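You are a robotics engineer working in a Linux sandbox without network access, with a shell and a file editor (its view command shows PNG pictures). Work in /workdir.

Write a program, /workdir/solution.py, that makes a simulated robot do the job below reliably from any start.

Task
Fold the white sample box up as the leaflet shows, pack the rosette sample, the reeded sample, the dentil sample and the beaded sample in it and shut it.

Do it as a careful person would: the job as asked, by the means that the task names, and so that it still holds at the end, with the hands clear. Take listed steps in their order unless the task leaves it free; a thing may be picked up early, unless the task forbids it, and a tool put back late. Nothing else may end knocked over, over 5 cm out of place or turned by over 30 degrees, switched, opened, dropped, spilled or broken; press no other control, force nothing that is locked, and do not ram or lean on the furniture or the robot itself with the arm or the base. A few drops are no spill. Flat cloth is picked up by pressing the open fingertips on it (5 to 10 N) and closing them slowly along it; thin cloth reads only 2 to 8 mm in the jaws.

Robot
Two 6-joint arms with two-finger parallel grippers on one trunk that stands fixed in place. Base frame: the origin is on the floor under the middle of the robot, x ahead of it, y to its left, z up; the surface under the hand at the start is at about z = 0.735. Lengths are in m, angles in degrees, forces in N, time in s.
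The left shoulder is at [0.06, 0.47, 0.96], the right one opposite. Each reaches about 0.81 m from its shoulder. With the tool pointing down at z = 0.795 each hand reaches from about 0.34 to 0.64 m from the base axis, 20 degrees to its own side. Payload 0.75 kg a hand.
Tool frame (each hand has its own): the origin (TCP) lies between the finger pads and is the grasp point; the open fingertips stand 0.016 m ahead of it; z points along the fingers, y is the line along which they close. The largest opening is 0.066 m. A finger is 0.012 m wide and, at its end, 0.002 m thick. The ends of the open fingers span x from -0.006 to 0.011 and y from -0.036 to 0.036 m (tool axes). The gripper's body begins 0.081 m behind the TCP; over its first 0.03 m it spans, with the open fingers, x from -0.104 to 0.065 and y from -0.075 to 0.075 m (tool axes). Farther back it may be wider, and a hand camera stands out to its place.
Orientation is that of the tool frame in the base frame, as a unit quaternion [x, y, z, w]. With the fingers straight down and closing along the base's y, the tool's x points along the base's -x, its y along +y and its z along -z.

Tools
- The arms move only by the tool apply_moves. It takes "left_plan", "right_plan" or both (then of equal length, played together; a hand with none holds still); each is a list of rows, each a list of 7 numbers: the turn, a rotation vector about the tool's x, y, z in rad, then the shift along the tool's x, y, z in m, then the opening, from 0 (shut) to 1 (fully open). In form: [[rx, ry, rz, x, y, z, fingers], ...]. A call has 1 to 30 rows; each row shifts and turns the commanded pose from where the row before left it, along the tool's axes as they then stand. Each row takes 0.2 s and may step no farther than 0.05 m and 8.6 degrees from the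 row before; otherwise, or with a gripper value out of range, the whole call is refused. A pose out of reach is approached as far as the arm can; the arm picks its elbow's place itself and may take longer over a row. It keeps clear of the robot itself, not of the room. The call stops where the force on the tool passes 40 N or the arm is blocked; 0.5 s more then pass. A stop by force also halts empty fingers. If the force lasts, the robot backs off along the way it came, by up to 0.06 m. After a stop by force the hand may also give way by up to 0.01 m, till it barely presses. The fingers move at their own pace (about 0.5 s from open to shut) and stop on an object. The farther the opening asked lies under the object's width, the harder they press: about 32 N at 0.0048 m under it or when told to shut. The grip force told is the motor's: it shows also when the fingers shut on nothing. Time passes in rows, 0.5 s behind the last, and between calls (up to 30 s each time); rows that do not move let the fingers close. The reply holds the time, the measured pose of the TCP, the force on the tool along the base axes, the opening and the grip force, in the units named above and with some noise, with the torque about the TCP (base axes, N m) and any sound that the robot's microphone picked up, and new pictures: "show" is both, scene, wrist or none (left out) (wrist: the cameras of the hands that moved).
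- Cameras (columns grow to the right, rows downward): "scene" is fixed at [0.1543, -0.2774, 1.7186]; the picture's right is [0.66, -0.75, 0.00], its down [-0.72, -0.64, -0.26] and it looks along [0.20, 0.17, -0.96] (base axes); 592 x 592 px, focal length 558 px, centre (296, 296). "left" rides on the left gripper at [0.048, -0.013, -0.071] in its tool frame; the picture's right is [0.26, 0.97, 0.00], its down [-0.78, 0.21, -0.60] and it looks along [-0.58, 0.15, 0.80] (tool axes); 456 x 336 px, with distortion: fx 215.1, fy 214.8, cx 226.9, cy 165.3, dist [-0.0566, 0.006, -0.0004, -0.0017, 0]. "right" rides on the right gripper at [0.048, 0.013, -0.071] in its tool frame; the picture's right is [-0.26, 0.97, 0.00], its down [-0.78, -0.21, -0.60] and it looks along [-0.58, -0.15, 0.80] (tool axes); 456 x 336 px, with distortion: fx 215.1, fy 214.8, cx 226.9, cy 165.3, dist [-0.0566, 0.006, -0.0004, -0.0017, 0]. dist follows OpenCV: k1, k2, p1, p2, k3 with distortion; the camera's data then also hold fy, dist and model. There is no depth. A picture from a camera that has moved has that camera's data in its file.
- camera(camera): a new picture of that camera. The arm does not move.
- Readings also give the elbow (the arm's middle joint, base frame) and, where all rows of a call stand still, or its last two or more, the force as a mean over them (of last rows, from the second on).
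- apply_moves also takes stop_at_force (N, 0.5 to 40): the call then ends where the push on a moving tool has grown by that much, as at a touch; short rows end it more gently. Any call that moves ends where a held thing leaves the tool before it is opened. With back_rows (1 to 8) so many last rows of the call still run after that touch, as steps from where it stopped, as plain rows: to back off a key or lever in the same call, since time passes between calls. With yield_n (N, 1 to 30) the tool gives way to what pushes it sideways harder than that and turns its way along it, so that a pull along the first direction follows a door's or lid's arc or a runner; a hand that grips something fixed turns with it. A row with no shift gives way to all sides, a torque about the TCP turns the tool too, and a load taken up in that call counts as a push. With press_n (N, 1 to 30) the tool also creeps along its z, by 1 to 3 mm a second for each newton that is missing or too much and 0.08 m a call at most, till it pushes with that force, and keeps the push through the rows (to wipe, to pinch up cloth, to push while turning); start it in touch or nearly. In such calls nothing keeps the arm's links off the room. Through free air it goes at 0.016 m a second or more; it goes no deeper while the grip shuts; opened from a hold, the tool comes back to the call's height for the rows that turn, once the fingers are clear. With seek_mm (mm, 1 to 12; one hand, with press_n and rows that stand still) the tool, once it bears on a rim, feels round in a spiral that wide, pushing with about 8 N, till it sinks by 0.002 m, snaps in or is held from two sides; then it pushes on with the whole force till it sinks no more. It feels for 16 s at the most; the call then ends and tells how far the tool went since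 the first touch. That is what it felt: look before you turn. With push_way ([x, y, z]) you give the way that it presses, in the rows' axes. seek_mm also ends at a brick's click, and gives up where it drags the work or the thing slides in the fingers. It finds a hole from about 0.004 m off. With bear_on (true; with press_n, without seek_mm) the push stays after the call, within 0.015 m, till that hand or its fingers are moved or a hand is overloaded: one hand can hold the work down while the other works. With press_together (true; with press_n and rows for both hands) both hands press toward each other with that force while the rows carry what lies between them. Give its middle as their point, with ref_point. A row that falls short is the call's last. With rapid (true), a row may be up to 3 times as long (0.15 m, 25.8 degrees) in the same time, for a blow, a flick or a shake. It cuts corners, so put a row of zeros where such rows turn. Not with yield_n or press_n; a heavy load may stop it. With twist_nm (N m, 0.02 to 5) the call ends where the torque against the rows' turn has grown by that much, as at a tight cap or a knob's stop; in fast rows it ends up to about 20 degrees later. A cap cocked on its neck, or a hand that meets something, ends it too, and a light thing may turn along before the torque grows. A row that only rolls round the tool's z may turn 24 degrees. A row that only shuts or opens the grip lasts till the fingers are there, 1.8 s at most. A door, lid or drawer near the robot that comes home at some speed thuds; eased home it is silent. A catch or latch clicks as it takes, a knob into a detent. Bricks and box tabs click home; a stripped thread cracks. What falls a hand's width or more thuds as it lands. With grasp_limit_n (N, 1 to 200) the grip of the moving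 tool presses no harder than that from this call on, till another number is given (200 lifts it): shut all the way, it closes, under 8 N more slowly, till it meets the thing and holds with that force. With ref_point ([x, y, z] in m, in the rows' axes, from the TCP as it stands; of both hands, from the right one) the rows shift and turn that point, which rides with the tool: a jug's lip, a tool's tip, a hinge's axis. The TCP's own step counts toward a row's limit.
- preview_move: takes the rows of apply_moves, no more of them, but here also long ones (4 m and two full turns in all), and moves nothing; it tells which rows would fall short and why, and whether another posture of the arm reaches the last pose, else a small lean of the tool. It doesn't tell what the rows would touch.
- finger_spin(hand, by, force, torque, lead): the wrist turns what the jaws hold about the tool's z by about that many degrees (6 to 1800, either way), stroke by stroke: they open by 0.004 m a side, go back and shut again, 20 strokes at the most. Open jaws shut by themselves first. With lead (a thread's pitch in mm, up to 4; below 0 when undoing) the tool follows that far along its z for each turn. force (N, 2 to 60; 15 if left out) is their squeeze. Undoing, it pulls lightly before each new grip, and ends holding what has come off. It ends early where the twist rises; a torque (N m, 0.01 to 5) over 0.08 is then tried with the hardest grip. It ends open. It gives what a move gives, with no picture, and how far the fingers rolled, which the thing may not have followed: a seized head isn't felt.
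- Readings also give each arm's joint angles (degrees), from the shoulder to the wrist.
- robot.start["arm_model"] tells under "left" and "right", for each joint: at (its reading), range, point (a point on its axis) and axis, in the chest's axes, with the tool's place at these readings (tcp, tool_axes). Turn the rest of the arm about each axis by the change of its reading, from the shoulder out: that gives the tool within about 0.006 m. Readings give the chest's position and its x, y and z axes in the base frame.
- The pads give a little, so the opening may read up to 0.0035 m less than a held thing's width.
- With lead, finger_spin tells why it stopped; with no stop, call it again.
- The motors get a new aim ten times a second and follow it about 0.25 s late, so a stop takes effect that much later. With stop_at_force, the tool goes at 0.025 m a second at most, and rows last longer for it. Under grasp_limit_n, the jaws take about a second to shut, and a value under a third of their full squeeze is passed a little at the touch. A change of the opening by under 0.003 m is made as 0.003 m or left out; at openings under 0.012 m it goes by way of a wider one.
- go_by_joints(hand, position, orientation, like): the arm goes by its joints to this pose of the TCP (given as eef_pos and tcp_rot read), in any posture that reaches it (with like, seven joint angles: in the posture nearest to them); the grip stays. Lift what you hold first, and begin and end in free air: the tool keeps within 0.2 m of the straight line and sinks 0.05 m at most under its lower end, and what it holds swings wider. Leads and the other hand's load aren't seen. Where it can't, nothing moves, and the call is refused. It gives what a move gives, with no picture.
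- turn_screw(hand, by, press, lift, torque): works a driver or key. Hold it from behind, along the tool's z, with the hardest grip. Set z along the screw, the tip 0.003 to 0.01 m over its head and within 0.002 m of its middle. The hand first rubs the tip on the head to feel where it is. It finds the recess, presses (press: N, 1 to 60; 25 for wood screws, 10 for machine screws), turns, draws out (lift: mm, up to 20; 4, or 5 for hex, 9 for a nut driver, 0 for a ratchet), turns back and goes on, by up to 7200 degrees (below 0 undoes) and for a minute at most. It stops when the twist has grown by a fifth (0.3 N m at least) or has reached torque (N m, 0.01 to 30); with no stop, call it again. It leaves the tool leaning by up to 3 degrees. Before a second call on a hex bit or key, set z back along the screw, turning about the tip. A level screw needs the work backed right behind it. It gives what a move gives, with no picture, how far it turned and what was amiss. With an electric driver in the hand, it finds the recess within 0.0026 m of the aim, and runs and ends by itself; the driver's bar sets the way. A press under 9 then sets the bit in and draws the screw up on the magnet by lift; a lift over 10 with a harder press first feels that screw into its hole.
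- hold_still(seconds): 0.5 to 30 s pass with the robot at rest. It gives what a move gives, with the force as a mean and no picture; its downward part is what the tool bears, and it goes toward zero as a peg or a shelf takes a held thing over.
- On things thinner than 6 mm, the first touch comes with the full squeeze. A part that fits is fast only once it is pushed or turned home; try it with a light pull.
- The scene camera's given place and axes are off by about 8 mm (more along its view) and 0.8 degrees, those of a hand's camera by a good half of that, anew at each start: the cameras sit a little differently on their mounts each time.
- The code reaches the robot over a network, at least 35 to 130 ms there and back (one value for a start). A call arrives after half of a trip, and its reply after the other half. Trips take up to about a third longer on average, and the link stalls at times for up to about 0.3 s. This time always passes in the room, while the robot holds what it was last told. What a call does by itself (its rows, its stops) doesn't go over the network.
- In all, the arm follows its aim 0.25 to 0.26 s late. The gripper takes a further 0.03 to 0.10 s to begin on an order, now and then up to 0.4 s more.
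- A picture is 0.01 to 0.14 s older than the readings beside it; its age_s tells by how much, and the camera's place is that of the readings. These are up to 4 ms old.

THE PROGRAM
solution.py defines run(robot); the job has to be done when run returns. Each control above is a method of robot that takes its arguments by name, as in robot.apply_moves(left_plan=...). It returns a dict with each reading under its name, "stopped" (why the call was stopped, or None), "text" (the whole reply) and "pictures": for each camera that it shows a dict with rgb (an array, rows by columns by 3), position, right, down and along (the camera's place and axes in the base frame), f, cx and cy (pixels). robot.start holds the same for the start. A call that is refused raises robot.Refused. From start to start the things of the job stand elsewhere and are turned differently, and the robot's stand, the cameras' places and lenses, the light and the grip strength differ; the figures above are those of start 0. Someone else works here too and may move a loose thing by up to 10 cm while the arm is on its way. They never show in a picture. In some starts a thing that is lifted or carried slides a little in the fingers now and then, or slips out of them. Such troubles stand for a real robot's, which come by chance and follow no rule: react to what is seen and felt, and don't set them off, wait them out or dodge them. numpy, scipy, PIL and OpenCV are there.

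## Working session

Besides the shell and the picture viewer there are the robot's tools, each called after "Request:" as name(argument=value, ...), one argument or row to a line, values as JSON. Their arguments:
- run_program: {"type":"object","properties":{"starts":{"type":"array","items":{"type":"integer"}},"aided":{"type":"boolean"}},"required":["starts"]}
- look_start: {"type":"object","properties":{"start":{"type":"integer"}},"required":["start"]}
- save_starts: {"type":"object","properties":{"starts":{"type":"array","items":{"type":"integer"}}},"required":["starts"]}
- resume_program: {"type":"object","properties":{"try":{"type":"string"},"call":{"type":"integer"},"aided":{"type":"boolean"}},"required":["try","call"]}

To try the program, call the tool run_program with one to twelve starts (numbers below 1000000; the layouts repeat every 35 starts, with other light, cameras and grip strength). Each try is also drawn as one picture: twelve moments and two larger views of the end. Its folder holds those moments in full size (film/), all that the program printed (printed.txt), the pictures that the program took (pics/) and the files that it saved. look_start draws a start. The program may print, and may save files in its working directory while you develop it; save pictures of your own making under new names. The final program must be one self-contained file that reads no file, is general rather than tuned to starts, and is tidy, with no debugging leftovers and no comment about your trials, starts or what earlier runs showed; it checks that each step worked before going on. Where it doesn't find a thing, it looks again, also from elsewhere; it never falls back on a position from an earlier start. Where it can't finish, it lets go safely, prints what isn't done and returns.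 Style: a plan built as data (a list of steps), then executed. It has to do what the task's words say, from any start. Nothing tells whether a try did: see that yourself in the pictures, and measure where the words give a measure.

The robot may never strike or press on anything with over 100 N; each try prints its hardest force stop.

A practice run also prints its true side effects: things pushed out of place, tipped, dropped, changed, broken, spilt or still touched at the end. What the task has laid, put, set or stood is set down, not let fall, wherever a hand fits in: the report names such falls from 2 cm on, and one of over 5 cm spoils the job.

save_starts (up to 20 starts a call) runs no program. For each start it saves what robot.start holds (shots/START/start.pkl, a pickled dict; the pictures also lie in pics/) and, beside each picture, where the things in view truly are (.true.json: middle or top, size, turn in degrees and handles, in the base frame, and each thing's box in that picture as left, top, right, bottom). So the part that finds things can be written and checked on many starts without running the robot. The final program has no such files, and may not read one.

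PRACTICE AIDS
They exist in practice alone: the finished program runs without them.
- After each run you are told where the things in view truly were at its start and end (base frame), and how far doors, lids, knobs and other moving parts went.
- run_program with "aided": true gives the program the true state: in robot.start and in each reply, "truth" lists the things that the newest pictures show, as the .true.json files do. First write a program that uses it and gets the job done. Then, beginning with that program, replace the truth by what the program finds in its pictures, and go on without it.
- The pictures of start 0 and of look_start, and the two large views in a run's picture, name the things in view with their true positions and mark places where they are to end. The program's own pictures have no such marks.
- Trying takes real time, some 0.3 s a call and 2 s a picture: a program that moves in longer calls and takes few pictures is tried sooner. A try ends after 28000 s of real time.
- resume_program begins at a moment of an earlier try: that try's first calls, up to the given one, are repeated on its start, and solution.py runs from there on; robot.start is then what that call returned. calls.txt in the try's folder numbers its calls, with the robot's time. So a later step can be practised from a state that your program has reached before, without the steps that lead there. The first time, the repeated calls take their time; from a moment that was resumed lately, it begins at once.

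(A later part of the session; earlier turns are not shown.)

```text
truly, parts that move: white sample box wall top turns from 90 (shut) to 0 (open) degrees: -0 at the start, -0.5 to 90.4 on the way, 88.2 at the end; white sample box front wall turns from 90 (shut) to 0 (open) degrees: -0 at the start, -1.4 to 90.7 on the way, 89.4 at the end; white sample box inner wall turns from 90 (shut) to 0 (open) degrees: 0 at the start, 0 to 133.2 on the way, 92.2 at the end; white sample box right front ear turns from 90 (shut) to 0 (open) degrees: -0 at the start, -32.8 to 146.5 on the way, 89.6 at the end; white sample box left front ear turns from 90 (shut) to 0 (open) degrees: -0 at the start, -35 to 145.8 on the way, 89.6 at the end; white sample box right side turns from 90 (shut) to 0 (open) degrees: 0 at the start, 0 to 147.8 on the way, 89.4 at the end; white sample box left side turns from 90 (shut) to 0 (open) degrees: 0 at the start, 0 to 148.3 on the way, 89.2 at the end; white sample box back wall turns from 90 (shut) to 0 (open) degrees: -0 at the start, -0.7 to 90.6 on the way, 87.3 at the end
done

start 183: the program ran to its end; ended at 1887 s after 869 calls; force stops 1, the hardest at 40 N; side effects: none; picture: runs/060_start183/film.png
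truly, at the start (base frame, m): white sample box middle [0.413, 0.265, 0.736], turned -42.0 degrees; rosette sample middle [0.42, -0.067, 0.748], turned -111.0 degrees; white sample box inside top [0.414, 0.266, 0.738], turned -42.0 degrees; reeded sample middle [0.388, -0.151, 0.748], turned -107.0 degrees; dentil sample middle [0.498, -0.096, 0.748], turned -116.0 degrees; beaded sample middle [0.466, -0.181, 0.748], turned -108.0 degrees; white sample box front wall middle [0.35, 0.194, 0.736], turned to -0.0 degrees (shut 90.0, open 0.0); white sample box wall top middle [0.332, 0.174, 0.736], turned to -0.0 degrees (shut 90.0, open 0.0); white sample box inner wall middle [0.314, 0.154, 0.736], turned to 0.0 degrees (shut 90.0, open 0.0); white sample box right front ear middle [0.434, 0.116, 0.736], turned to -0.0 degrees (shut 90.0, open 0.0); white sample box right side middle [0.499, 0.188, 0.736], turned to 0.0 degrees (shut 90.0, open 0.0); sample tray middle [0.443, -0.124, 0.741], turned -111.0 degrees; white sample box left front ear middle [0.262, 0.269, 0.736], turned to -0.0 degrees (shut 90.0, open 0.0); white sample box left side middle [0.327, 0.342, 0.736], turned to 0.0 degrees (shut 90.0, open 0.0); white sample box back wall middle [0.476, 0.336, 0.736], turned to -0.0 degrees (shut 90.0, open 0.0); white sample box right back ear middle [0.562, 0.259, 0.736], turned to 0.0 degrees (shut 90.0, open 0.0)
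truly, at the end (base frame, m): white sample box back wall middle [0.353, 0.178, 0.76], turned to 87.3 degrees (shut 90.0, open 0.0); white sample box lid middle [0.352, 0.113, 0.783], turned to 92.7 degrees (shut 90.0, open 0.0); white sample box left side middle [0.26, 0.108, 0.76], turned to 89.2 degrees (shut 90.0, open 0.0); sample tray middle [0.448, -0.13, 0.741], turned -112.0 degrees; white sample box right side middle [0.443, 0.104, 0.76], turned to 89.2 degrees (shut 90.0, open 0.0); white sample box wall top middle [0.35, 0.037, 0.784], turned to 85.1 degrees (shut 90.0, open 0.0); white sample box inner wall middle [0.35, 0.041, 0.761], turned to 94.1 degrees (shut 90.0, open 0.0)
truly, parts that move: white sample box front wall turns from 90 (shut) to 0 (open) degrees: -0 at the start, -0.8 to 90.6 on the way, 89.4 at the end; white sample box wall top turns from 90 (shut) to 0 (open) degrees: -0 at the start, -0.5 to 87.8 on the way, 85.1 at the end; white sample box inner wall turns from 90 (shut) to 0 (open) degrees: 0 at the start, 0 to 132 on the way, 94.1 at the end; white sample box right front ear turns from 90 (shut) to 0 (open) degrees: -0 at the start, -27.9 to 145.3 on the way, 89.6 at the end; white sample box right side turns from 90 (shut) to 0 (open) degrees: 0 at the start, 0 to 146.8 on the way, 89.2 at the end; white sample box left front ear turns from 90 (shut) to 0 (open) degrees: -0 at the start, -29.3 to 146.6 on the way, 89.6 at the end; white sample box left side turns from 90 (shut) to 0 (open) degrees: 0 at the start, 0 to 147 on the way, 89.2 at the end; white sample box back wall turns from 90 (shut) to 0 (open) degrees: -0 at the start, -1.4 to 90.6 on the way, 87.3 at the end
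lock the front wall's tabs: the tabs don't click home
done

start 185: the program ran to its end; ended at 1662 s after 781 calls; force stops 0; side effects: none; picture: runs/060_start185/film.png
truly, at the start (base frame, m): white sample box middle [0.387, 0.155, 0.736], turned -64.0 degrees; rosette sample middle [0.393, -0.247, 0.748], turned 70.0 degrees; white sample box inside top [0.388, 0.155, 0.738], turned -64.0 degrees; reeded sample middle [0.424, -0.163, 0.748], turned 74.0 degrees; dentil sample middle [0.314, -0.218, 0.748], turned 65.0 degrees; beaded sample middle [0.345, -0.134, 0.748], turned 73.0 degrees; white sample box wall top middle [0.277, 0.101, 0.736], turned to -0.0 degrees (shut 90.0, open 0.0); white sample box inner wall middle [0.253, 0.09, 0.736], turned to 0.0 degrees (shut 90.0, open 0.0); white sample box front wall middle [0.301, 0.113, 0.736], turned to -0.0 degrees (shut 90.0, open 0.0); white sample box right front ear middle [0.349, 0.009, 0.736], turned to -0.0 degrees (shut 90.0, open 0.0); sample tray middle [0.369, -0.19, 0.741], turned 70.0 degrees; white sample box right side middle [0.437, 0.051, 0.736], turned to 0.0 degrees (shut 90.0, open 0.0); white sample box left front ear middle [0.249, 0.216, 0.736], turned to -0.0 degrees (shut 90.0, open 0.0); white sample box left side middle [0.336, 0.258, 0.736], turned to 0.0 degrees (shut 90.0, open 0.0); white sample box back wall middle [0.472, 0.196, 0.736], turned to -0.0 degrees (shut 90.0, open 0.0); white sample box right back ear middle [0.522, 0.093, 0.736], turned to 0.0 degrees (shut 90.0, open 0.0)
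truly, at the end (base frame, m): sample tray middle [0.373, -0.194, 0.741], turned 70.0 degrees; white sample box back wall middle [0.357, 0.114, 0.76], turned to 87.3 degrees (shut 90.0, open 0.0); white sample box lid middle [0.355, 0.049, 0.783], turned to 92.7 degrees (shut 90.0, open 0.0); white sample box left lid wing middle [0.268, 0.049, 0.766], turned to 88.4 degrees (shut 90.0, open 0.0); white sample box wall top middle [0.353, -0.027, 0.784], turned to 84.8 degrees (shut 90.0, open 0.0); white sample box left side middle [0.263, 0.045, 0.76], turned to 89.2 degrees (shut 90.0, open 0.0); white sample box front wall middle [0.353, -0.03, 0.76], turned to 89.4 degrees (shut 90.0, open 0.0); white sample box right side middle [0.447, 0.039, 0.76], turned to 89.2 degrees (shut 90.0, open 0.0); white sample box inner wall middle [0.353, -0.023, 0.761], turned to 94.3 degrees (shut 90.0, open 0.0)
truly, parts that move: white sample box wall top turns from 90 (shut) to 0 (open) degrees: -0 at the start, -0.6 to 87.5 on the way, 84.8 at the end; white sample box inner wall turns from 90 (shut) to 0 (open) degrees: 0 at the start, 0 to 125.8 on the way, 94.3 at the end; white sample box front wall turns from 90 (shut) to 0 (open) degrees: -0 at the start, -1.4 to 90.7 on the way, 89.4 at the end; white sample box right front ear turns from 90 (shut) to 0 (open) degrees: -0 at the start, -31.7 to 145.6 on the way, 89.6 at the end; white sample box right side turns from 90 (shut) to 0 (open) degrees: 0 at the start, 0 to 147.7 on the way, 89.2 at the end; white sample box left front ear turns from 90 (shut) to 0 (open) degrees: -0 at the start, -26.5 to 146.5 on the way, 89.6 at the end; white sample box left side turns from 90 (shut) to 0 (open) degrees: 0 at the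 start, 0 to 146.2 on the way, 89.2 at the end; white sample box back wall turns from 90 (shut) to 0 (open) degrees: -0 at the start, -2 to 90.5 on the way, 87.3 at the end
done

start 186: the program ran to its end; ended at 1635 s after 761 calls; force stops 0; side effects: none; picture: runs/060_start186/film.png
truly, at the start (base frame, m): white sample box middle [0.332, 0.146, 0.736], turned -68.0 degrees; rosette sample middle [0.408, -0.173, 0.748], turned 168.0 degrees; white sample box inside top [0.334, 0.146, 0.738], turned -68.0 degrees; reeded sample middle [0.32, -0.154, 0.748], turned 172.0 degrees; dentil sample middle [0.39, -0.255, 0.748], turned 163.0 degrees; beaded sample middle [0.302, -0.236, 0.748], turned 171.0 degrees; white sample box right side middle [0.375, 0.039, 0.736], turned to 0.0 degrees (shut 90.0, open 0.0); white sample box front wall middle [0.244, 0.11, 0.736], turned to -0.0 degrees (shut 90.0, open 0.0); white sample box right front ear middle [0.284, 0.003, 0.736], turned to -0.0 degrees (shut 90.0, open 0.0); white sample box back wall middle [0.421, 0.181, 0.736], turned to -0.0 degrees (shut 90.0, open 0.0); white sample box wall top middle [0.219, 0.1, 0.736], turned to -0.0 degrees (shut 90.0, open 0.0); white sample box right back ear middle [0.463, 0.074, 0.736], turned to 0.0 degrees (shut 90.0, open 0.0); sample tray middle [0.355, -0.204, 0.741], turned 168.0 degrees; white sample box inner wall middle [0.194, 0.09, 0.736], turned to 0.0 degrees (shut 90.0, open 0.0); white sample box left side middle [0.289, 0.252, 0.736], turned to 0.0 degrees (shut 90.0, open 0.0); white sample box left front ear middle [0.199, 0.216, 0.736], turned to -0.0 degrees (shut 90.0, open 0.0)
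truly, at the end (base frame, m): white sample box middle [0.352, 0.026, 0.736], turned -2.0 degrees; rosette sample middle [0.31, 0.063, 0.747], turned -149.0 degrees; white sample box inside top [0.352, 0.028, 0.738], turned -2.0 degrees; reeded sample middle [0.404, 0.057, 0.747], turned -92.0 degrees; dentil sample middle [0.305, 0.004, 0.747], turned -92.0 degrees; beaded sample middle [0.358, 0.0, 0.747], turned -92.0 degrees; sample tray middle [0.358, -0.206, 0.741], turned 168.0 degrees; white sample box back wall middle [0.355, 0.099, 0.76], turned to 87.3 degrees (shut 90.0, open 0.0); white sample box left back ear middle [0.289, 0.096, 0.76], turned to 89.4 degrees (shut 90.0, open 0.0); white sample box right back ear middle [0.42, 0.092, 0.76], turned to 89.4 degrees (shut 90.0, open 0.0); white sample box wall top middle [0.35, -0.043, 0.784], turned to 85.8 degrees (shut 90.0, open 0.0); white sample box lid middle [0.353, 0.033, 0.783], turned to 92.8 degrees (shut 90.0, open 0.0); white sample box front wall middle [0.35, -0.046, 0.76], turned to 89.4 degrees (shut 90.0, open 0.0); white sample box inner wall middle [0.35, -0.039, 0.761], turned to 93.4 degrees (shut 90.0, open 0.0); white sample box left front ear middle [0.288, -0.041, 0.76], turned to 89.6 degrees (shut 90.0, open 0.0); white sample box lid flap middle [0.35, -0.034, 0.764], turned to 86.7 degrees (shut 90.0, open 0.0)
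truly, parts that move: white sample box right side turns from 90 (shut) to 0 (open) degrees: 0 at the start, 0 to 144.7 on the way, 89.2 at the end; white sample box front wall turns from 90 (shut) to 0 (open) degrees: -0 at the start, -1.4 to 90.6 on the way, 89.4 at the end; white sample box right front ear turns from 90 (shut) to 0 (open) degrees: -0 at the start, -23.6 to 147.1 on the way, 89.6 at the end; white sample box back wall turns from 90 (shut) to 0 (open) degrees: -0 at the start, -1.2 to 90.5 on the way, 87.3 at the end; white sample box wall top turns from 90 (shut) to 0 (open) degrees: -0 at the start, -0.4 to 88.4 on the way, 85.8 at the end; white sample box right back ear turns from 90 (shut) to 0 (open) degrees: 0 at the start, -23.5 to 146.4 on the way, 89.4 at the end; white sample box inner wall turns from 90 (shut) to 0 (open) degrees: 0 at the start, 0 to 128.7 on the way, 93.4 at the end; white sample box left side turns from 90 (shut) to 0 (open) degrees: 0 at the start, 0 to 145.4 on the way, 89.2 at the end
done

start 187: the program ran to its end; ended at 1571 s after 730 calls; force stops 0; side effects: none; picture: runs/060_start187/film.png
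truly, at the start (base frame, m): white sample box middle [0.343, 0.053, 0.736], turned -99.0 degrees; rosette sample middle [0.308, -0.267, 0.748], turned -66.0 degrees; white sample box inside top [0.344, 0.053, 0.738], turned -99.0 degrees; reeded sample middle [0.344, -0.349, 0.748], turned -62.0 degrees; dentil sample middle [0.384, -0.233, 0.748], turned -71.0 degrees; beaded sample middle [0.421, -0.315, 0.748], turned -63.0 degrees; white sample box right side middle [0.325, -0.061, 0.736], turned to 0.0 degrees (shut 90.0, open 0.0); white sample box right front ear middle [0.228, -0.045, 0.736], turned to -0.0 degrees (shut 90.0, open 0.0); white sample box front wall middle [0.249, 0.068, 0.736], turned to -0.0 degrees (shut 90.0, open 0.0); white sample box wall top middle [0.222, 0.072, 0.736], turned to -0.0 degrees (shut 90.0, open 0.0); white sample box inner wall middle [0.196, 0.076, 0.736], turned to 0.0 degrees (shut 90.0, open 0.0); white sample box right back ear middle [0.418, -0.076, 0.736], turned to 0.0 degrees (shut 90.0, open 0.0); white sample box back wall middle [0.437, 0.038, 0.736], turned to -0.0 degrees (shut 90.0, open 0.0); white sample box left side middle [0.361, 0.167, 0.736], turned to 0.0 degrees (shut 90.0, open 0.0); white sample box left front ear middle [0.265, 0.182, 0.736], turned to -0.0 degrees (shut 90.0, open 0.0); sample tray middle [0.364, -0.291, 0.741], turned -66.0 degrees
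truly, at the end (base frame, m): white sample box middle [0.347, -0.061, 0.736], turned 0.0 degrees; rosette sample middle [0.3, -0.026, 0.747], turned -22.0 degrees; white sample box inside top [0.347, -0.06, 0.738], turned 0.0 degrees; reeded sample middle [0.394, -0.031, 0.747], turned -90.0 degrees; dentil sample middle [0.299, -0.084, 0.747], turned -90.0 degrees; beaded sample middle [0.35, -0.088, 0.747], turned -91.0 degrees; sample tray middle [0.367, -0.292, 0.741], turned -66.0 degrees; white sample box wall top middle [0.346, -0.13, 0.784], turned to 87.0 degrees (shut 90.0, open 0.0); white sample box front wall middle [0.346, -0.133, 0.76], turned to 89.4 degrees (shut 90.0, open 0.0); white sample box inner wall middle [0.346, -0.126, 0.761], turned to 92.2 degrees (shut 90.0, open 0.0); white sample box lid flap middle [0.346, -0.121, 0.764], turned to 86.6 degrees (shut 90.0, open 0.0); white sample box left front ear middle [0.284, -0.129, 0.76], turned to 89.6 degrees (shut 90.0, open 0.0); white sample box lid middle [0.347, -0.054, 0.783], turned to 92.9 degrees (shut 90.0, open 0.0); white sample box left lid wing middle [0.259, -0.056, 0.765], turned to 88.7 degrees (shut 90.0, open 0.0); white sample box left side middle [0.255, -0.061, 0.76], turned to 89.2 degrees (shut 90.0, open 0.0); white sample box right lid wing middle [0.434, -0.058, 0.766], turned to 88.8 degrees (shut 90.0, open 0.0)
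truly, parts that move: white sample box right side turns from 90 (shut) to 0 (open) degrees: 0 at the start, 0 to 147.3 on the way, 89.2 at the end; white sample box right front ear turns from 90 (shut) to 0 (open) degrees: -0 at the start, -29.3 to 144.6 on the way, 89.6 at the end; white sample box front wall turns from 90 (shut) to 0 (open) degrees: -0 at the start, -2.3 to 90.6 on the way, 89.4 at the end; white sample box wall top turns from 90 (shut) to 0 (open) degrees: -0 at the start, -0.1 to 89.5 on the way, 87 at the end; white sample box inner wall turns from 90 (shut) to 0 (open) degrees: 0 at the start, 0 to 126.3 on the way, 92.2 at the end; white sample box right back ear turns from 90 (shut) to 0 (open) degrees: 0 at the start, -29.3 to 144.3 on the way, 89.4 at the end; white sample box back wall turns from 90 (shut) to 0 (open) degrees: -0 at the start, -0.7 to 90.6 on the way, 87.3 at the end; white sample box left side turns from 90 (shut) to 0 (open) degrees: 0 at the start, 0 to 142.8 on the way, 89.2 at the end
done

start 188: the program ran to its end; ended at 1723 s after 822 calls; force stops 0; side effects: none; picture: runs/060_start188/film.png
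truly, at the start (base frame, m): white sample box middle [0.331, 0.17, 0.736], turned -38.0 degrees; rosette sample middle [0.326, -0.229, 0.748], turned -47.0 degrees; white sample box inside top [0.332, 0.172, 0.738], turned -38.0 degrees; reeded sample middle [0.387, -0.295, 0.748], turned -43.0 degrees; dentil sample middle [0.387, -0.171, 0.748], turned -52.0 degrees; beaded sample middle [0.449, -0.237, 0.748], turned -44.0 degrees; white sample box right front ear middle [0.363, 0.023, 0.736], turned to -0.0 degrees (shut 90.0, open 0.0); white sample box front wall middle [0.273, 0.095, 0.736], turned to -0.0 degrees (shut 90.0, open 0.0); white sample box right side middle [0.423, 0.1, 0.736], turned to 0.0 degrees (shut 90.0, open 0.0); white sample box wall top middle [0.257, 0.074, 0.736], turned to -0.0 degrees (shut 90.0, open 0.0); white sample box inner wall middle [0.241, 0.053, 0.736], turned to 0.0 degrees (shut 90.0, open 0.0); sample tray middle [0.387, -0.233, 0.741], turned -47.0 degrees; white sample box right back ear middle [0.48, 0.175, 0.736], turned to 0.0 degrees (shut 90.0, open 0.0); white sample box back wall middle [0.389, 0.246, 0.736], turned to -0.0 degrees (shut 90.0, open 0.0); white sample box left front ear middle [0.181, 0.163, 0.736], turned to -0.0 degrees (shut 90.0, open 0.0); white sample box left side middle [0.24, 0.241, 0.736], turned to 0.0 degrees (shut 90.0, open 0.0)
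truly, at the end (base frame, m): white sample box middle [0.348, -0.004, 0.736], turned 1.0 degrees; rosette sample middle [0.304, 0.03, 0.747], turned -1.0 degrees; white sample box inside top [0.348, -0.003, 0.738], turned 1.0 degrees; reeded sample middle [0.396, 0.028, 0.747], turned 91.0 degrees; dentil sample middle [0.303, -0.03, 0.747], turned -90.0 degrees; beaded sample middle [0.355, -0.028, 0.747], turned 91.0 degrees; sample tray middle [0.386, -0.237, 0.741], turned -47.0 degrees; white sample box wall top middle [0.35, -0.073, 0.784], turned to 87.2 degrees (shut 90.0, open 0.0); white sample box front wall middle [0.35, -0.076, 0.76], turned to 89.4 degrees (shut 90.0, open 0.0); white sample box inner wall middle [0.349, -0.069, 0.761], turned to 92.0 degrees (shut 90.0, open 0.0); white sample box left front ear middle [0.287, -0.074, 0.76], turned to 89.6 degrees (shut 90.0, open 0.0); white sample box lid flap middle [0.349, -0.065, 0.764], turned to 86.6 degrees (shut 90.0, open 0.0); white sample box back wall middle [0.347, 0.068, 0.76], turned to 87.3 degrees (shut 90.0, open 0.0); white sample box left back ear middle [0.282, 0.063, 0.76], turned to 89.4 degrees (shut 90.0, open 0.0); white sample box right back ear middle [0.412, 0.065, 0.76], turned to 89.4 degrees (shut 90.0, open 0.0); white sample box lid middle [0.348, 0.003, 0.783], turned to 92.9 degrees (shut 90.0, open 0.0)
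truly, parts that move: white sample box right front ear turns from 90 (shut) to 0 (open) degrees: -0 at the start, -27.9 to 147.8 on the way, 89.6 at the end; white sample box front wall turns from 90 (shut) to 0 (open) degrees: -0 at the start, -0.6 to 90.6 on the way, 89.4 at the end; white sample box right side turns from 90 (shut) to 0 (open) degrees: 0 at the start, 0 to 146.7 on the way, 89.2 at the end; white sample box wall top turns from 90 (shut) to 0 (open) degrees: -0 at the start, -0.4 to 91.1 on the way, 87.2 at the end; white sample box inner wall turns from 90 (shut) to 0 (open) degrees: 0 at the start, -0.1 to 136.8 on the way, 92 at the end; white sample box right back ear turns from 90 (shut) to 0 (open) degrees: 0 at the start, -27.9 to 149 on the way, 89.4 at the end; white sample box back wall turns from 90 (shut) to 0 (open) degrees: -0 at the start, -1.6 to 90.6 on the way, 87.3 at the end; white sample box left front ear turns from 90 (shut) to 0 (open) degrees: -0 at the start, -35.1 to 145.7 on the way, 89.6 at the end
done

start 190: the program ran to its end; ended at 1595 s after 743 calls; force stops 0; side effects: none; picture: runs/060_start190/film.png
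truly, at the start (base frame, m): white sample box middle [0.338, 0.189, 0.736], turned -75.0 degrees; rosette sample middle [0.402, -0.065, 0.748], turned -105.0 degrees; white sample box inside top [0.339, 0.189, 0.738], turned -75.0 degrees; reeded sample middle [0.379, -0.152, 0.748], turned -101.0 degrees; dentil sample middle [0.484, -0.087, 0.748], turned -110.0 degrees; beaded sample middle [0.46, -0.174, 0.748], turned -102.0 degrees; sample tray middle [0.431, -0.119, 0.741], turned -105.0 degrees; white sample box right side middle [0.367, 0.077, 0.736], turned to 0.0 degrees (shut 90.0, open 0.0); white sample box front wall middle [0.246, 0.164, 0.736], turned to -0.0 degrees (shut 90.0, open 0.0); white sample box right front ear middle [0.273, 0.052, 0.736], turned to -0.0 degrees (shut 90.0, open 0.0); white sample box wall top middle [0.22, 0.157, 0.736], turned to -0.0 degrees (shut 90.0, open 0.0); white sample box back wall middle [0.43, 0.213, 0.736], turned to -0.0 degrees (shut 90.0, open 0.0); white sample box right back ear middle [0.459, 0.102, 0.736], turned to 0.0 degrees (shut 90.0, open 0.0); white sample box inner wall middle [0.194, 0.15, 0.736], turned to -0.0 degrees (shut 90.0, open 0.0); white sample box left side middle [0.308, 0.3, 0.736], turned to 0.0 degrees (shut 90.0, open 0.0); white sample box left front ear middle [0.214, 0.275, 0.736], turned to -0.0 degrees (shut 90.0, open 0.0)
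truly, at the end (base frame, m): white sample box back wall middle [0.356, 0.184, 0.76], turned to 87.3 degrees (shut 90.0, open 0.0); white sample box lid middle [0.354, 0.118, 0.783], turned to 92.7 degrees (shut 90.0, open 0.0); white sample box left lid wing middle [0.267, 0.117, 0.766], turned to 88.1 degrees (shut 90.0, open 0.0); white sample box left side middle [0.262, 0.113, 0.76], turned to 89.2 degrees (shut 90.0, open 0.0); white sample box right side middle [0.446, 0.109, 0.76], turned to 89.2 degrees (shut 90.0, open 0.0); sample tray middle [0.43, -0.125, 0.741], turned -106.0 degrees; white sample box wall top middle [0.353, 0.043, 0.784], turned to 87.7 degrees (shut 90.0, open 0.0); white sample box inner wall middle [0.353, 0.046, 0.761], turned to 91.5 degrees (shut 90.0, open 0.0); white sample box front wall middle [0.353, 0.039, 0.76], turned to 89.4 degrees (shut 90.0, open 0.0)
truly, parts that move: white sample box right side turns from 90 (shut) to 0 (open) degrees: 0 at the start, 0 to 146.5 on the way, 89.2 at the end; white sample box front wall turns from 90 (shut) to 0 (open) degrees: -0 at the start, -1.1 to 90.9 on the way, 89.4 at the end; white sample box right front ear turns from 90 (shut) to 0 (open) degrees: -0 at the start, -27.9 to 145.4 on the way, 89.6 at the end; white sample box wall top turns from 90 (shut) to 0 (open) degrees: -0 at the start, -0.4 to 88.4 on the way, 87.7 at the end; white sample box back wall turns from 90 (shut) to 0 (open) degrees: -0 at the start, -1.3 to 90.6 on the way, 87.3 at the end; white sample box right back ear turns from 90 (shut) to 0 (open) degrees: 0 at the start, -27.9 to 145.7 on the way, 89.4 at the end; white sample box inner wall turns from 90 (shut) to 0 (open) degrees: -0 at the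 start, -0 to 110.4 on the way, 91.5 at the end; white sample box left side turns from 90 (shut) to 0 (open) degrees: 0 at the start, 0 to 146.8 on the way, 89.2 at the end
done
```

```bash
cd /workdir; cp main.py /tmp/final_v3.py; for r in runs/060_start*; do echo "--- $r $(grep CAL $r/log.txt | tail -1 | grep -o '\[[^]]*\]' | head -1 | tr -d '[].' | tr -s ' ' '\n' | sort -n | tail -3 | tr '\n' ' ')"; awk '/^==/{s=$2} /TROUBLE|STOP|BAD|FAILED|short/{print s": "$0}' $r/log.txt | sed 's/stopped in row/row/; s/the commanded pose is now the measured one//; s/(the readings are.*//' | cut -c1-210; done
```

```text
--- runs/060_start176 14 15 28 
14: 433 roll_front:1430 R e[-0.3 -3.5 -3.4] F[-4 -5  1] op29.7/2 | rs=90 fw=86 wt=81 rfe=89 ls=90 iw=59 lfe=89 STOP row 12 (right hand): the held thing left the tool; 
15:   SEE 468 n565 a0.99 0.356,-0.004,-0.4 front wall=90 inner wall=80 err[  0.1   0.6  -0.4   0.4 -99. ] BAD
18:   SEE 557 n510 a0.99 0.354,-0.057,0.3 back wall=42 lid flap=4 right lid wing=91 err[ 2.7  0.2  0.2 -0.3  7.2  3.7] BAD
19:   SEE 563 n516 a1.00 0.354,-0.057,0.2 back wall=42 lid flap=2 left lid wing=1 err[ 2.8  0.1  0.2 -0.   5.5  0.5] BAD
19:   SEE 577 n535 a0.99 0.355,-0.057,0.0 back wall=42 lid flap=3 left lid wing=92 err[ 2.5  0.1 -0.  -0.2  6.3  2.8] BAD
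20:   SEE 583 n535 a0.99 0.355,-0.057,-0.1 back wall=42 lid flap=3 err[ 2.1  0.1 -0.2 -0.2  6. ] BAD
24: 677 pack:1590 R e[ 52.  -98.2   0. ] F[1 0 2] op0.0/15 | bea=0.434,-0.362,0.748,-73 STOP row 7 (right hand): the held thing left the tool; 
24: TROUBLE
--- runs/060_start177 4 4 4 
13:   SEE 510 n445 a0.91 0.356,-0.008,-0.3 front wall=41 inner wall=151 err[ 0.2 -1.6 -0.  -2.4 92.9] BAD
14: 515 roll_front:1430 R e[-1.4 -0.3 -1. ] F[2 1 1] op30.1/2 | lfe=90 wt=95 iw=38 fw=88 ls=90 rfe=90 rs=90 STOP row 12 (right hand): the held thing left the tool; 
14: 519 roll_front:1435 R e[-2.6 -0.5 -1.7] F[-3 -5  0] op26.4/3 | wt=97 iw=61 STOP row 4 (right hand): the held thing left the tool; 
15:   SEE 549 n528 a0.98 0.357,-0.006,-0.5 front wall=91 inner wall=78 err[   1.1   -1.1    0.8    1.2 -100.9] BAD
18:   SEE 650 n500 a0.98 0.354,-0.058,-0.6 back wall=42 lid flap=-2 right lid wing=95 err[ 1.6 -1.5  0.7 -0.9  1.2  5.7] BAD
19:   SEE 672 n485 a0.98 0.354,-0.058,-0.5 back wall=41 lid flap=2 left lid wing=92 err[ 1.6 -2.   0.8 -2.1  5.2  2.9] BAD
--- runs/060_start178 2 3 3 
13:   SEE 434 n371 a0.89 0.354,-0.010,-0.2 front wall=40 inner wall=148 err[-1.1 -2.9  0.7 -2.3 88.5] BAD
15:   SEE 469 n484 a0.99 0.354,-0.006,-0.4 front wall=91 inner wall=89 err[  0.1  -1.4   0.5   1.4 -90.2] BAD
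18:   SEE 573 n356 a0.84 0.354,-0.060,-0.1 back wall=42 lid flap=10 right lid wing=89 err[ 0.6 -0.2  0.8 -1.5 13.7  1.3] BAD
19:   SEE 579 n355 a0.89 0.354,-0.060,-0.2 back wall=43 lid flap=5 left lid wing=12 err[ 0.4  0.2  0.7 -0.5  8.8 11.6] BAD
19:   SEE 596 n412 a0.95 0.354,-0.061,-0.4 back wall=42 lid flap=2 left lid wing=93 err[-0.2 -0.8  0.5 -0.9  5.7  3.4] BAD
20:   SEE 602 n409 a0.93 0.354,-0.060,-0.3 back wall=42 lid flap=3 err[ 0.2 -0.6  0.6 -1.   5.9] BAD
--- runs/060_start179 7 10 141 
4: 217 start_side>start_fold>pinch_up:1299 R e[ 0.9 -1.8  2.2] F[ 8 14  0] op53.3/0 | rs=8 @=0.321,-0.017,-92 STOP row 13 (right hand): the force on the tool passed its limit at 40 N 
13:   SEE 472 n313 a0.86 0.357,-0.010,-0.0 front wall=44 inner wall=69 err[ 0.   0.4  0.6 -1.2 14.1] BAD
14: 476 roll_front:1430 R e[ 1.6 -2.1 -0.4] F[-1 -1  0] op29.6/1 | rs=86 fw=89 wt=16 rfe=90 lfe=90 iw=120 STOP row 12 (right hand): the held thing left the tool; 
14: 480 roll_front:1435 R e[-2.4 -2.3 -5.2] F[-3  0 -6] op26.0/1 | wt=29 iw=126 @=0.352,-0.009,0 STOP row 5 (right hand): the held thing left the tool; 
15:   SEE 515 n568 a0.99 0.359,-0.012,-0.6 front wall=90 inner wall=83 err[  1.2  -0.4   0.    0.6 -96.1] BAD
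26:   SEE 790 n505 a1.00 0.354,0.141,-0.7 back wall=88 lid=86 err[ 1.3  0.2 -0.1  0.4 -6.3] BAD
--- runs/060_start180 4 8 14 
13:   SEE 468 n494 a0.92 0.353,-0.008,-1.4 front wall=42 inner wall=147 err[ 0.   0.2 -0.3 -1.  86.9] BAD
15:   SEE 501 n579 a0.99 0.355,-0.006,-1.3 front wall=90 inner wall=87 err[  1.9   1.1  -0.2   0.6 -92.6] BAD
18:   SEE 588 n546 a0.99 0.355,-0.057,-0.6 back wall=42 lid flap=-2 right lid wing=95 err[3.4 0.1 0.4 0.  1.6 5.6] BAD
26:   SEE 781 n488 a0.99 0.350,0.069,-1.1 back wall=88 lid=86 err[ 0.8  0.5 -0.   0.8 -6.7] BAD
--- runs/060_start182 5 7 16 
15:   SEE 472 n627 a0.99 0.358,-0.010,-1.4 front wall=91 inner wall=87 err[ -0.1  -0.9   0.2   1.1 -91.7] BAD
--- runs/060_start183 4 5 9 
13:   SEE 431 n500 a0.90 0.360,-0.009,-0.6 front wall=36 inner wall=141 err[-0.7 -2.6 -0.6 -8.2 83.1] BAD
14: 435 roll_front:1430 R e[ 0.7 -0.3  0.4] F[-6 -6  0] op31.0/0 | fw=87 iw=114 rs=87 STOP row 12 (right hand): the held thing left the tool; 
15: 486 lock_front>park>travel:360 L e[ -32.2 -341.9 -104.8] F[-4 13  4] op12.0/0 | wt=56 iw=108 @=0.361,0.017,-22,t12 STOP row 5 (left hand): the force on the tool passed its limit at 40 N 
15: TROUBLE
13:   SEE 500 n812 a0.99 0.354,-0.001,-11.8 front wall=49 inner wall=144 err[-0.7 -0.5 -0.8 -3.8 28.4] BAD
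15:   SEE 562 n571 a0.99 0.355,-0.007,0.5 front wall=91 inner wall=84 err[ -0.2  -1.9  -0.5   1.5 -95.3] BAD
18:   SEE 656 n519 a0.99 0.356,-0.058,-0.5 back wall=42 lid flap=-2 right lid wing=94 err[ 1.6 -1.   0.5 -0.7  1.5  5.8] BAD
19:   SEE 677 n499 a0.99 0.356,-0.058,-0.5 back wall=41 lid flap=3 left lid wing=92 err[ 1.4 -1.1  0.5 -1.1  6.3  2.7] BAD
20:   SEE 683 n499 a0.99 0.356,-0.058,-0.5 back wall=41 lid flap=2 err[ 1.6 -1.2  0.5 -0.9  5.7] BAD
26:   SEE 854 n494 a0.99 0.353,0.105,-1.3 back wall=88 lid=86 err[ 0.2 -0.3 -0.3  0.5 -6.5] BAD
--- runs/060_start185 5 5 10 
13:   SEE 446 n333 a0.90 0.353,-0.011,0.1 front wall=44 inner wall=63 err[-0.3  0.6 -0.6 -0.8  6.2] BAD
15:   SEE 480 n522 a0.96 0.353,-0.010,-0.2 front wall=90 inner wall=76 err[  -0.3    0.3    0.2    1.  -103.5] BAD
26:   SEE 768 n524 a1.00 0.351,0.045,-1.5 back wall=88 lid=86 err[ 0.   0.1 -0.1  0.8 -6.6] BAD
--- runs/060_start186 2 3 3 
13:   SEE 425 n520 a0.90 0.353,-0.014,-0.2 front wall=38 inner wall=138 err[-0.  -0.7 -0.7 -7.9 80.2] BAD
15:   SEE 460 n564 a0.99 0.354,-0.011,-0.5 front wall=91 inner wall=83 err[  0.6  -1.3  -0.1   1.3 -96.2] BAD
--- runs/060_start187 2 3 3 
15:   SEE 443 n531 a0.96 0.355,-0.009,0.0 front wall=90 inner wall=68 err[   0.4   -0.3    0.1    1.  -111.2] BAD
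--- runs/060_start188 3 4 6 
13:   SEE 484 n495 a0.90 0.355,-0.009,0.1 front wall=35 inner wall=142 err[ -1.4  -1.   -0.4 -10.5  85.8] BAD
15:   SEE 519 n561 a0.99 0.356,-0.008,0.0 front wall=90 inner wall=87 err[ -0.8   0.1  -0.4   1.  -92.3] BAD
--- runs/060_start190 2 2 3 
13:   SEE 419 n471 a0.90 0.356,-0.011,0.2 front wall=42 inner wall=149 err[ 0.  -0.1 -0.4 -2.7 90.5] BAD
14: 427 roll_front:1435 R e[-3.3 -0.2 -5.9] F[3 3 2] op25.5/0 | fw=88 rfe=89 wt=74 iw=86 lfe=89 STOP row 5 (right hand): the held thing left the tool; 
15:   SEE 460 n540 a0.96 0.356,-0.008,0.6 front wall=90 inner wall=68 err[   0.5    0.1    0.     0.6 -110.8] BAD
26:   SEE 730 n489 a0.99 0.352,0.114,-0.6 back wall=88 lid=86 err[ 0.6 -0.6 -0.2  0.6 -6.3] BAD
```

```bash
cd /workdir; sed -n '/== 14 /,/SEE 500/p' runs/060_start183/log.txt | sed 's/stopped in row/row/; s/the commanded pose is now the measured one//; s/(the readings are.*//; s/lock_front>//; s/press_tabs>/pt>/' | cut -c1-170 | head -75
```

```text
== 14 roll the front wall over call 431 t929 real1310
432 roll_front>travel:360 R e[ 1.1 -0.   1.5] F[-8 -5  8] op57.0/0 | 
433 roll_front:1430 R e[-0.7  1.6 -0.5] F[-9 -7  9] op47.3/0 | fw=59 wt=18 iw=77
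434 roll_front:1430 R e[ 0.  -1.  -1.1] F[-10  -8   8] op41.5/0 | fw=83 wt=22 iw=90 rfe=89 lfe=89
435 roll_front:1430 R e[ 0.7 -0.3  0.4] F[-6 -6  0] op31.0/0 | fw=87 iw=114 rs=87 STOP row 12 (right hand): the held thing left the tool; 
436 roll_front:1430 L e[ 2.1 -1.5  0.3] F[ 1 -2 27] op0.0/12 R e[ 0.8 -0.9 -1. ] F[-8 -7  7] op31.0/1 | wt=23 iw=115 rs=88
437 roll_front:1430 R e[ 0.5  0.8 -0.4] F[2 7 4] op19.8/4 | fw=90 wt=28 iw=131 rfe=90 rs=89 lfe=90 ls=89
438 roll_front:1433 R e[ 0.3 -1.   0.4] F[-10 -12   6] op26.5/1 | wt=23 iw=128
439 roll_front:1435 R e[-1.5  0.5 -5.4] F[0 1 8] op26.5/1 | wt=24 iw=132
440 roll_front:1436 R e[-3.5  3.7 -5.3] F[ 14  20 -11] op16.0/21 | fw=91 wt=41 iw=128 @=0.358,-0.007,-1
441 roll_front:1438 | wt=58 iw=121 ls=90
== 15 lock the front wall's tabs call 441 t961 real1365
442 lock_front:1456 R e[-0.   0.  -0.2] F[1 2 3] op8.5/28 | rs=90
443 press>travel>lift:386 L e[ 0.3 -0.3 -3.8] F[ 0  0 -8] op0.0/12 | wt=59
444 pt>press>travel:360 L e[-6.4 31.3 14.9] F[-4 10  4] op0.0/12 | iw=120
445 pt>press>travel:360 L e[-0.1 -0.  -4.4] F[-6 11  4] op0.0/12 | 
446 pt>press:373 L e[-0.7  1.1 -3.7] F[ 0 -4  5] op0.0/11 | fw=90
447 pt>press>settle:342 L e[-0.3  1.  -2.7] F[ 0  0 -8] op0.0/12 | 
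448 pt>press>settle:342 L e[ 0.8 -1.8  1.2] F[ 0  2 -7] op0.0/12 | 
449 pt>press>settle:342 L e[ 0.8 -1.5  0.3] F[  7 -17  -6] op0.0/12 | 
450 pt>press:375 L e[ 0.7 -0.5  0.3] F[ 3 -8 26] op0.0/12 | 
451 press_tabs:1447 R e[ 0.  -0.2 -0.2] F[1 2 2] op9.0/5 | wt=60 iw=119
452 press_tabs:1448 | wt=63 iw=116
453 press_tabs:1447 R e[ 0.   0.7 -0.3] F[1 1 3] op12.0/4 | wt=69 iw=108 rs=88 ls=89 @=0.359,-0.007,-1
454 press_tabs:1448 | lbe=87
455 press_tabs:1447 R e[ 0.   0.7 -0.4] F[1 0 3] op12.0/3 | 
456 press_tabs:1448 | 
457 press>travel>lift:386 L e[ 0.6 -0.8  0.9] F[ 0  0 -7] op0.0/12 | wt=65 iw=111
458 pt>press>travel:360 L e[-0.9  0.8 -0.6] F[-5 12  5] op0.0/12 | iw=112
459 pt>press:373 L e[-0.5  1.5 -3.3] F[-1 -2  5] op0.0/12 | 
460 pt>press>settle:342 L e[ 1.1  0.5 -2.3] F[  5 -13  -5] op0.0/12 | 
461 pt>press>settle:342 L e[ 1.6  0.5 -1.7] F[ 1  0 -8] op0.0/12 | 
462 pt>press>settle:342 L e[ 0.7 -0.5 -0.2] F[ 0  0 -8] op0.0/12 | wt=64
463 pt>press:375 L e[ 1.  -1.3 -0.8] F[-2  5 25] op0.0/12 | wt=70 iw=107
464 press_tabs:1447 R e[ 0.   0.7 -0.4] F[0 0 4] op11.8/2 | 
465 press_tabs:1448 | 
466 press_tabs:1447 R e[ 0.   0.7 -0.4] F[0 0 3] op11.8/2 | 
467 press_tabs:1448 | iw=109
468 press_tabs:1447 R e[-0.1 -0.1 -0.3] F[1 2 2] op10.7/3 | 
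469 press_tabs:1448 | 
470 press>travel>lift:386 L e[-0.3  0.3  0.9] F[ 1  0 -8] op0.0/13 | wt=66 iw=112
471 pt>press>travel:360 L e[ 1.1 -0.1 -0.4] F[-6 13  3] op0.0/12 | 
472 pt>press:373 L e[ 0.5  1.2 -3.1] F[-1  1  5] op0.0/12 | 
473 pt>press>settle:342 L e[-0.9  1.5 -5.5] F[  5 -15  -7] op0.0/12 | 
474 pt>press>settle:342 L e[0.2 0.4 0.5] F[ 3 -4 -9] op0.0/12 | 
475 pt>press:375 L e[-0.3 -0.5 -2. ] F[-2  3 24] op0.0/13 | wt=67 ls=88
476 press_tabs:1447 R e[-0.1 -0.3 -0.3] F[-2 -1  2] op10.0/2 | wt=68
477 press_tabs:1448 | 
478 press_tabs:1447 R e[-0.  -0.5 -0.3] F[-3 -3  2] op8.5/29 | 
479 press_tabs:1448 | 
480 press_tabs:1447 R e[-0.  -0.4 -0.3] F[-4 -5  3] op9.0/5 | 
481 press_tabs:1448 | 
482 lock_front:1460 R e[0.2 0.3 0.2] F[3 5 0] op29.7/0 | iw=100 @=0.358,-0.006,-1
483 lock_front:1461 L e[-0.2 -0.6 -2. ] F[ 0  4 28] op0.0/13 | 
484 lock_front:1462 | 
485 park>travel>lift:386 L e[ -0.3   3.4 -13. ] F[  0   3 -13] op0.0/14 | fw=89 wt=59 iw=109 bw=1 @=0.358,-0.006,0,t3
486 park>travel:360 L e[ -32.2 -341.9 -104.8] F[-4 13  4] op12.0/0 | wt=56 iw=108 @=0.361,0.017,-22,t12 STOP row 5 (left hand): the force on the tool passed its limit at 
487 recover>let_go:1201 L e[-0.5 -2.3 -1. ] F[ 0 -3  0] op24.5/0 | iw=107 bw=2 @=0.359,0.017,-22,t10
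488 recover>let_go:1202 L e[ -3.6  -2.5 -10.7] F[  6 -13  -7] op24.3/0 | wt=53 bw=1 @=0.357,0.013,-19,t1
489 recover>park>travel:360 L e[ 1.1 -5.  -9.6] F[11 -7 -2] op63.5/0 | 
490 recover>park>start:403 | 
491 recover>let_go:1201 R e[-0.8 -0.7 -1. ] F[0 1 1] op42.3/0 | fw=87 wt=48 iw=98 rfe=89 lfe=89 bw=0 @=0.355,0.010,-20
492 recover>let_go:1202 R e[-2.5 -3.4 -8.7] F[-1 -2 -8] op42.5/1 | fw=86 wt=47 iw=96 bw=2 @=0.352,0.004,-19,t3
493 recover>park>travel:360 R e[ 1.5 -0.1 -5.4] F[11  8  0] op66.0/0 | fw=52 wt=39 iw=77 rfe=87 bw=0 llw=1 @=0.353,0.000,-11
494 recover>park>start:403 | 
TROUBLE
== 13 stand the front wall up call 494 t1072 real1587
495 view_of>picture>travel:360 L e[-3.2 -1.4  5.2] F[-11  13  -4] op63.5/0 | rs=86 lfe=88
496 look>view_of>picture:1011 | 
  SEE 497 n289 a0.77 0.354,-0.002,-11.7  err[-0.5 -1.  -0.7]
498 view_of>picture>travel:360 L e[-0.6 -1.6  1.4] F[14 -8 -3] op63.5/0 | rlw=1
499 look>view_of>picture:1011 | 
  SEE 500 n812 a0.99 0.354,-0.001,-11.8 front wall=49 inner wall=144 err[-0.7 -0.5 -0.8 -3.8 28.4] BAD
== 14 roll the front wall over call 527 t1142 real1697
528 roll_front>travel:360 R e[ 0.6 -0.1  2.2] F[-10  -4   6] op57.0/0 | @=0.355,-0.007,0
```

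```bash
cd /workdir; sed -n '/== 24 /,/== 25/p' runs/060_start176/log.txt | cut -c1-170 | head -60; for r in runs/060_start* runs/056_start174 runs/053_start*; do awk '/^== 15/{f=1} f&&/lock_front:/{print FILENAME, prev; exit} /^[0-9]/{if(match($0,/wt=[0-9-]+/))wt=substr($0,RSTART,RLENGTH); if(match($0,/iw=[0-9-]+/))iw=substr($0,RSTART,RLENGTH); if(match($0,/ fw=[0-9-]+/))fw=substr($0,RSTART,RLENGTH); if(match($0,/op[0-9.]+\/[0-9]+ \|/))op=substr($0,RSTART,RLENGTH); prev=wt" "iw fw" "op}' $r/log.txt | tr '\n' ' '; sed -n '/^== 15/,/^== 16/p' $r/log.txt | grep -n -m1 heard | sed 's/ .*|//' | cut -c1-80; done
```

```text
== 24 pack the beaded sample call 664 t1428 real2238
665 view_of>picture>travel:360 R e[ 1.3  1.  -0.6] F[-6 -9 -2] op64.0/0 | 
666 look>view_of>picture:1011 | 
  SEE 667 n241 a0.96 0.352,-0.060,0.3  err[ 2.5 -0.6  0.3]
668 view_of>picture>travel:360 R e[-1.3  1.6 -0.8] F[4 0 4] op64.0/0 | 
669 look_for_sample>view_of>picture:1011 | 
  beaded 670 [ 480.7 -440.4  -53.2] s0.95 (array([8.7, 3.6]), 1)
671 view_of>picture>travel:360 R e[-0.5  0.5  1.4] F[21  2 -2] op64.0/0 | 
672 close_view>view_of>picture:1011 | 
  beaded 673 [ 481.6 -439.3  -51.5] s0.98 (array([9.6, 4.7]), 2)
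674 pack>grip>travel:360 R e[-1.3  1.2  0.7] F[5 0 5] op55.0/0 | 
675 pack>grip:1185 R e[-1.2  0.7  0.2] F[4 0 4] op55.0/0 | 
676 pack>grip:1187 R e[-1.2  0.5 -0.3] F[-6 -1  6] op35.1/21 | bea=0.471,-0.446,0.748,-53
677 pack:1590 R e[ 52.  -98.2   0. ] F[1 0 2] op0.0/15 | bea=0.434,-0.362,0.748,-73 STOP stopped in row 7 (right hand): the held thing left the tool; the commanded pose i
678 recover>park>start:403 | 
679 recover>park>travel:360 R e[ 1.   0.4 -2.8] F[2 0 6] op66.0/0 | 
680 recover>park>start:403 | 
TROUBLE
== 24 pack the beaded sample call 680 t1460 real2279
681 view_of>picture>travel:360 R e[ 0.  -1.2 -0.7] F[-11 -18  -6] op66.0/0 | 
682 look>view_of>picture:1011 | 
  SEE 683 n244 a0.96 0.352,-0.059,0.4  err[ 2.7 -0.3  0.3]
684 view_of>picture>travel:360 R e[-0.2 -0.1  1.5] F[4 1 5] op66.0/0 | 
685 close_view>view_of>picture:1011 | 
  RELIEF beaded 686 from [ 409.9 -297.9  -74.1] [ 417.4 -266.7  -89.1] s0.46 (array([-16.6,  95.3]), -16, 0)
687 view_of>picture>travel:360 R e[0.5 0.3 0.9] F[18  7  0] op66.0/0 | 
688 close_view>view_of>picture:1011 | 
  RELIEF beaded 689 from [ 409.9 -297.9  -74.1] [ 417.4 -266.7  -89.1] s0.44 (array([-16.6,  95.3]), -16, 0)
690 view_of>picture>travel:360 R e[-0.3 -0.6 -0.6] F[ 4 -1  7] op66.0/0 | 
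691 look_for_sample>view_of>picture:1011 | 
  beaded 692 [ 436.3 -334.1  -78. ] s0.60 (array([ 2.3, 27.9]), -5)
693 view_of>picture>travel:360 R e[1.4 0.1 3.2] F[18  5 -1] op66.0/0 | 
694 close_view>view_of>picture:1011 | 
  beaded 695 [ 442.7 -356.7  -72.4] s0.99 (array([8.7, 5.3]), 1)
696 pack>grip>travel:360 R e[-0.8 -1.   0.3] F[4 3 5] op57.0/0 | 
697 pack>grip:1185 R e[-1.7 -1.3 -0.3] F[2 1 4] op57.0/0 | 
698 pack>grip>settle:342 R e[-4.1 -0.6 -2.1] F[-12  -4   4] op57.0/0 | 
699 pack>grip>settle:342 R e[-0.6 -0.4 -0.8] F[-4 -2 -8] op57.0/0 | 
700 pack>grip:1187 R e[0.4 0.1 0.6] F[-4 -2 -1] op35.0/21 | bea=0.434,-0.363,0.749,-73
701 pack:1590 R e[-1.3 -1.9 -0.9] F[-10 -11   2] op35.0/21 | bea=0.349,-0.207,0.774,-90
702 pack:1592 R e[-1.6 -2.  -0.2] F[-10 -15   1] op35.0/20 | bea=0.350,-0.090,0.810,-90
703 pack:1593 R e[0.  0.5 0.6] F[4 4 4] op35.0/21 | bea=0.352,-0.088,0.761,-91
704 pack:1595 R e[-0.1  0.2 -0.9] F[2 3 8] op35.0/21 | bea=0.351,-0.088,0.747,-91
705 pack>let_go:1201 R e[-1.  -0.2 -1.9] F[3 5 2] op44.0/0 | @=0.345,-0.066,-1
706 pack>let_go:1202 R e[-1.   0.2 -0.3] F[-2 -3 -7] op44.0/0 | den=0.301,-0.087,0.747,-91
707 view_of>picture>travel:360 R e[0. 1. 0.] F[-12 -18  -5] op64.0/0 | 
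708 look>view_of>picture:1011 | 
  SEE 709 n242 a0.96 0.352,-0.060,0.4  err[2.5 0.6 0.4]
== 25 shut the box call 709 t1506 real2336
runs/060_start176/log.txt wt=70 iw=110 fw=90 op8.7/16 | 11:449 wt=85 iw=95 heard: click, click
runs/060_start177/log.txt wt=71 iw=109 fw=90 op8.4/28 | 9:530 wt=85 iw=95 ls=89 @=0.355,-0.008,0 heard: click, click
runs/060_start178/log.txt wt=71 iw=110 fw=90 op8.6/19 | 10:452 wt=84 iw=96 heard: click, click
runs/060_start179/log.txt wt=59 iw=121 fw=91 op8.3/31 | 14:496 wt=82 iw=99 heard: click, click
runs/060_start180/log.txt wt=70 iw=110 fw=90 op8.1/29 | 8:484 rs=89 wt=86 iw=95 heard: click, click
runs/060_start182/log.txt wt=58 iw=121 fw=91 op8.3/32 | 9:456 wt=80 iw=101 heard: click, click
runs/060_start183/log.txt wt=58 iw=121 fw=91 op16.0/21 | 109:546 wt=79 iw=101 rs=89 @=0.355,-0.007,0 heard: click, click
runs/060_start185/log.txt wt=59 iw=121 fw=91 op8.6/27 | 10:464 wt=79 iw=101 rs=89 ls=89 heard: click, click
runs/060_start186/log.txt wt=59 iw=121 fw=91 op8.4/26 | 10:443 rs=89 wt=81 iw=100 ls=89 heard: click, click
runs/060_start187/log.txt wt=58 iw=121 fw=91 op8.2/32 | 10:426 wt=81 iw=99 heard: click, click
runs/060_start188/log.txt wt=58 iw=121 fw=91 op8.1/33 | 10:502 fw=91 wt=83 iw=98 heard: click, click
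runs/060_start190/log.txt wt=70 iw=110 fw=90 op8.4/28 | 12:441 rs=89 wt=82 iw=98 ls=89 heard: click, click
runs/056_start174/log.txt wt=71 iw=109 fw=90 op13.7/15 | 9:500 bw=0 wt=89 iw=91 heard: click, click
runs/053_start55/log.txt wt=58 iw=121 fw=91 op8.6/29 | 9:545 rs=89 wt=80 iw=101 heard: click, click
runs/053_start56/log.txt wt=58 iw=121 fw=91 op12.9/19 | 24:470 wt=80 iw=100 heard: click, click
runs/053_start57/log.txt wt=71 iw=109 fw=90 op9.2/26 | 8:479 rs=89 wt=84 iw=97 ls=89 heard: click, click
runs/053_start58/log.txt wt=71 iw=109 fw=90 op8.4/21 | 11:460 wt=86 iw=94 ls=89 heard: click, click
runs/053_start59/log.txt wt=58 iw=121 fw=91 op8.4/33 | 13:463 fw=91 wt=84 iw=97 heard: click, click
runs/053_start60/log.txt wt=58 iw=121 fw=91 op8.0/32 | 10:470 wt=81 iw=99 heard: click, click
runs/053_start61/log.txt wt=58 iw=121 fw=91 op12.9/21 | 9:476 wt=80 iw=101 heard: click, click
runs/053_start62/log.txt wt=58 iw=121 fw=91 op8.3/33 | 16:411 wt=80 iw=101 heard: click, click
runs/053_start64/log.txt wt=59 iw=121 fw=91 op8.7/19 | 20:473 rs=89 wt=82 iw=99 heard: click, click
```

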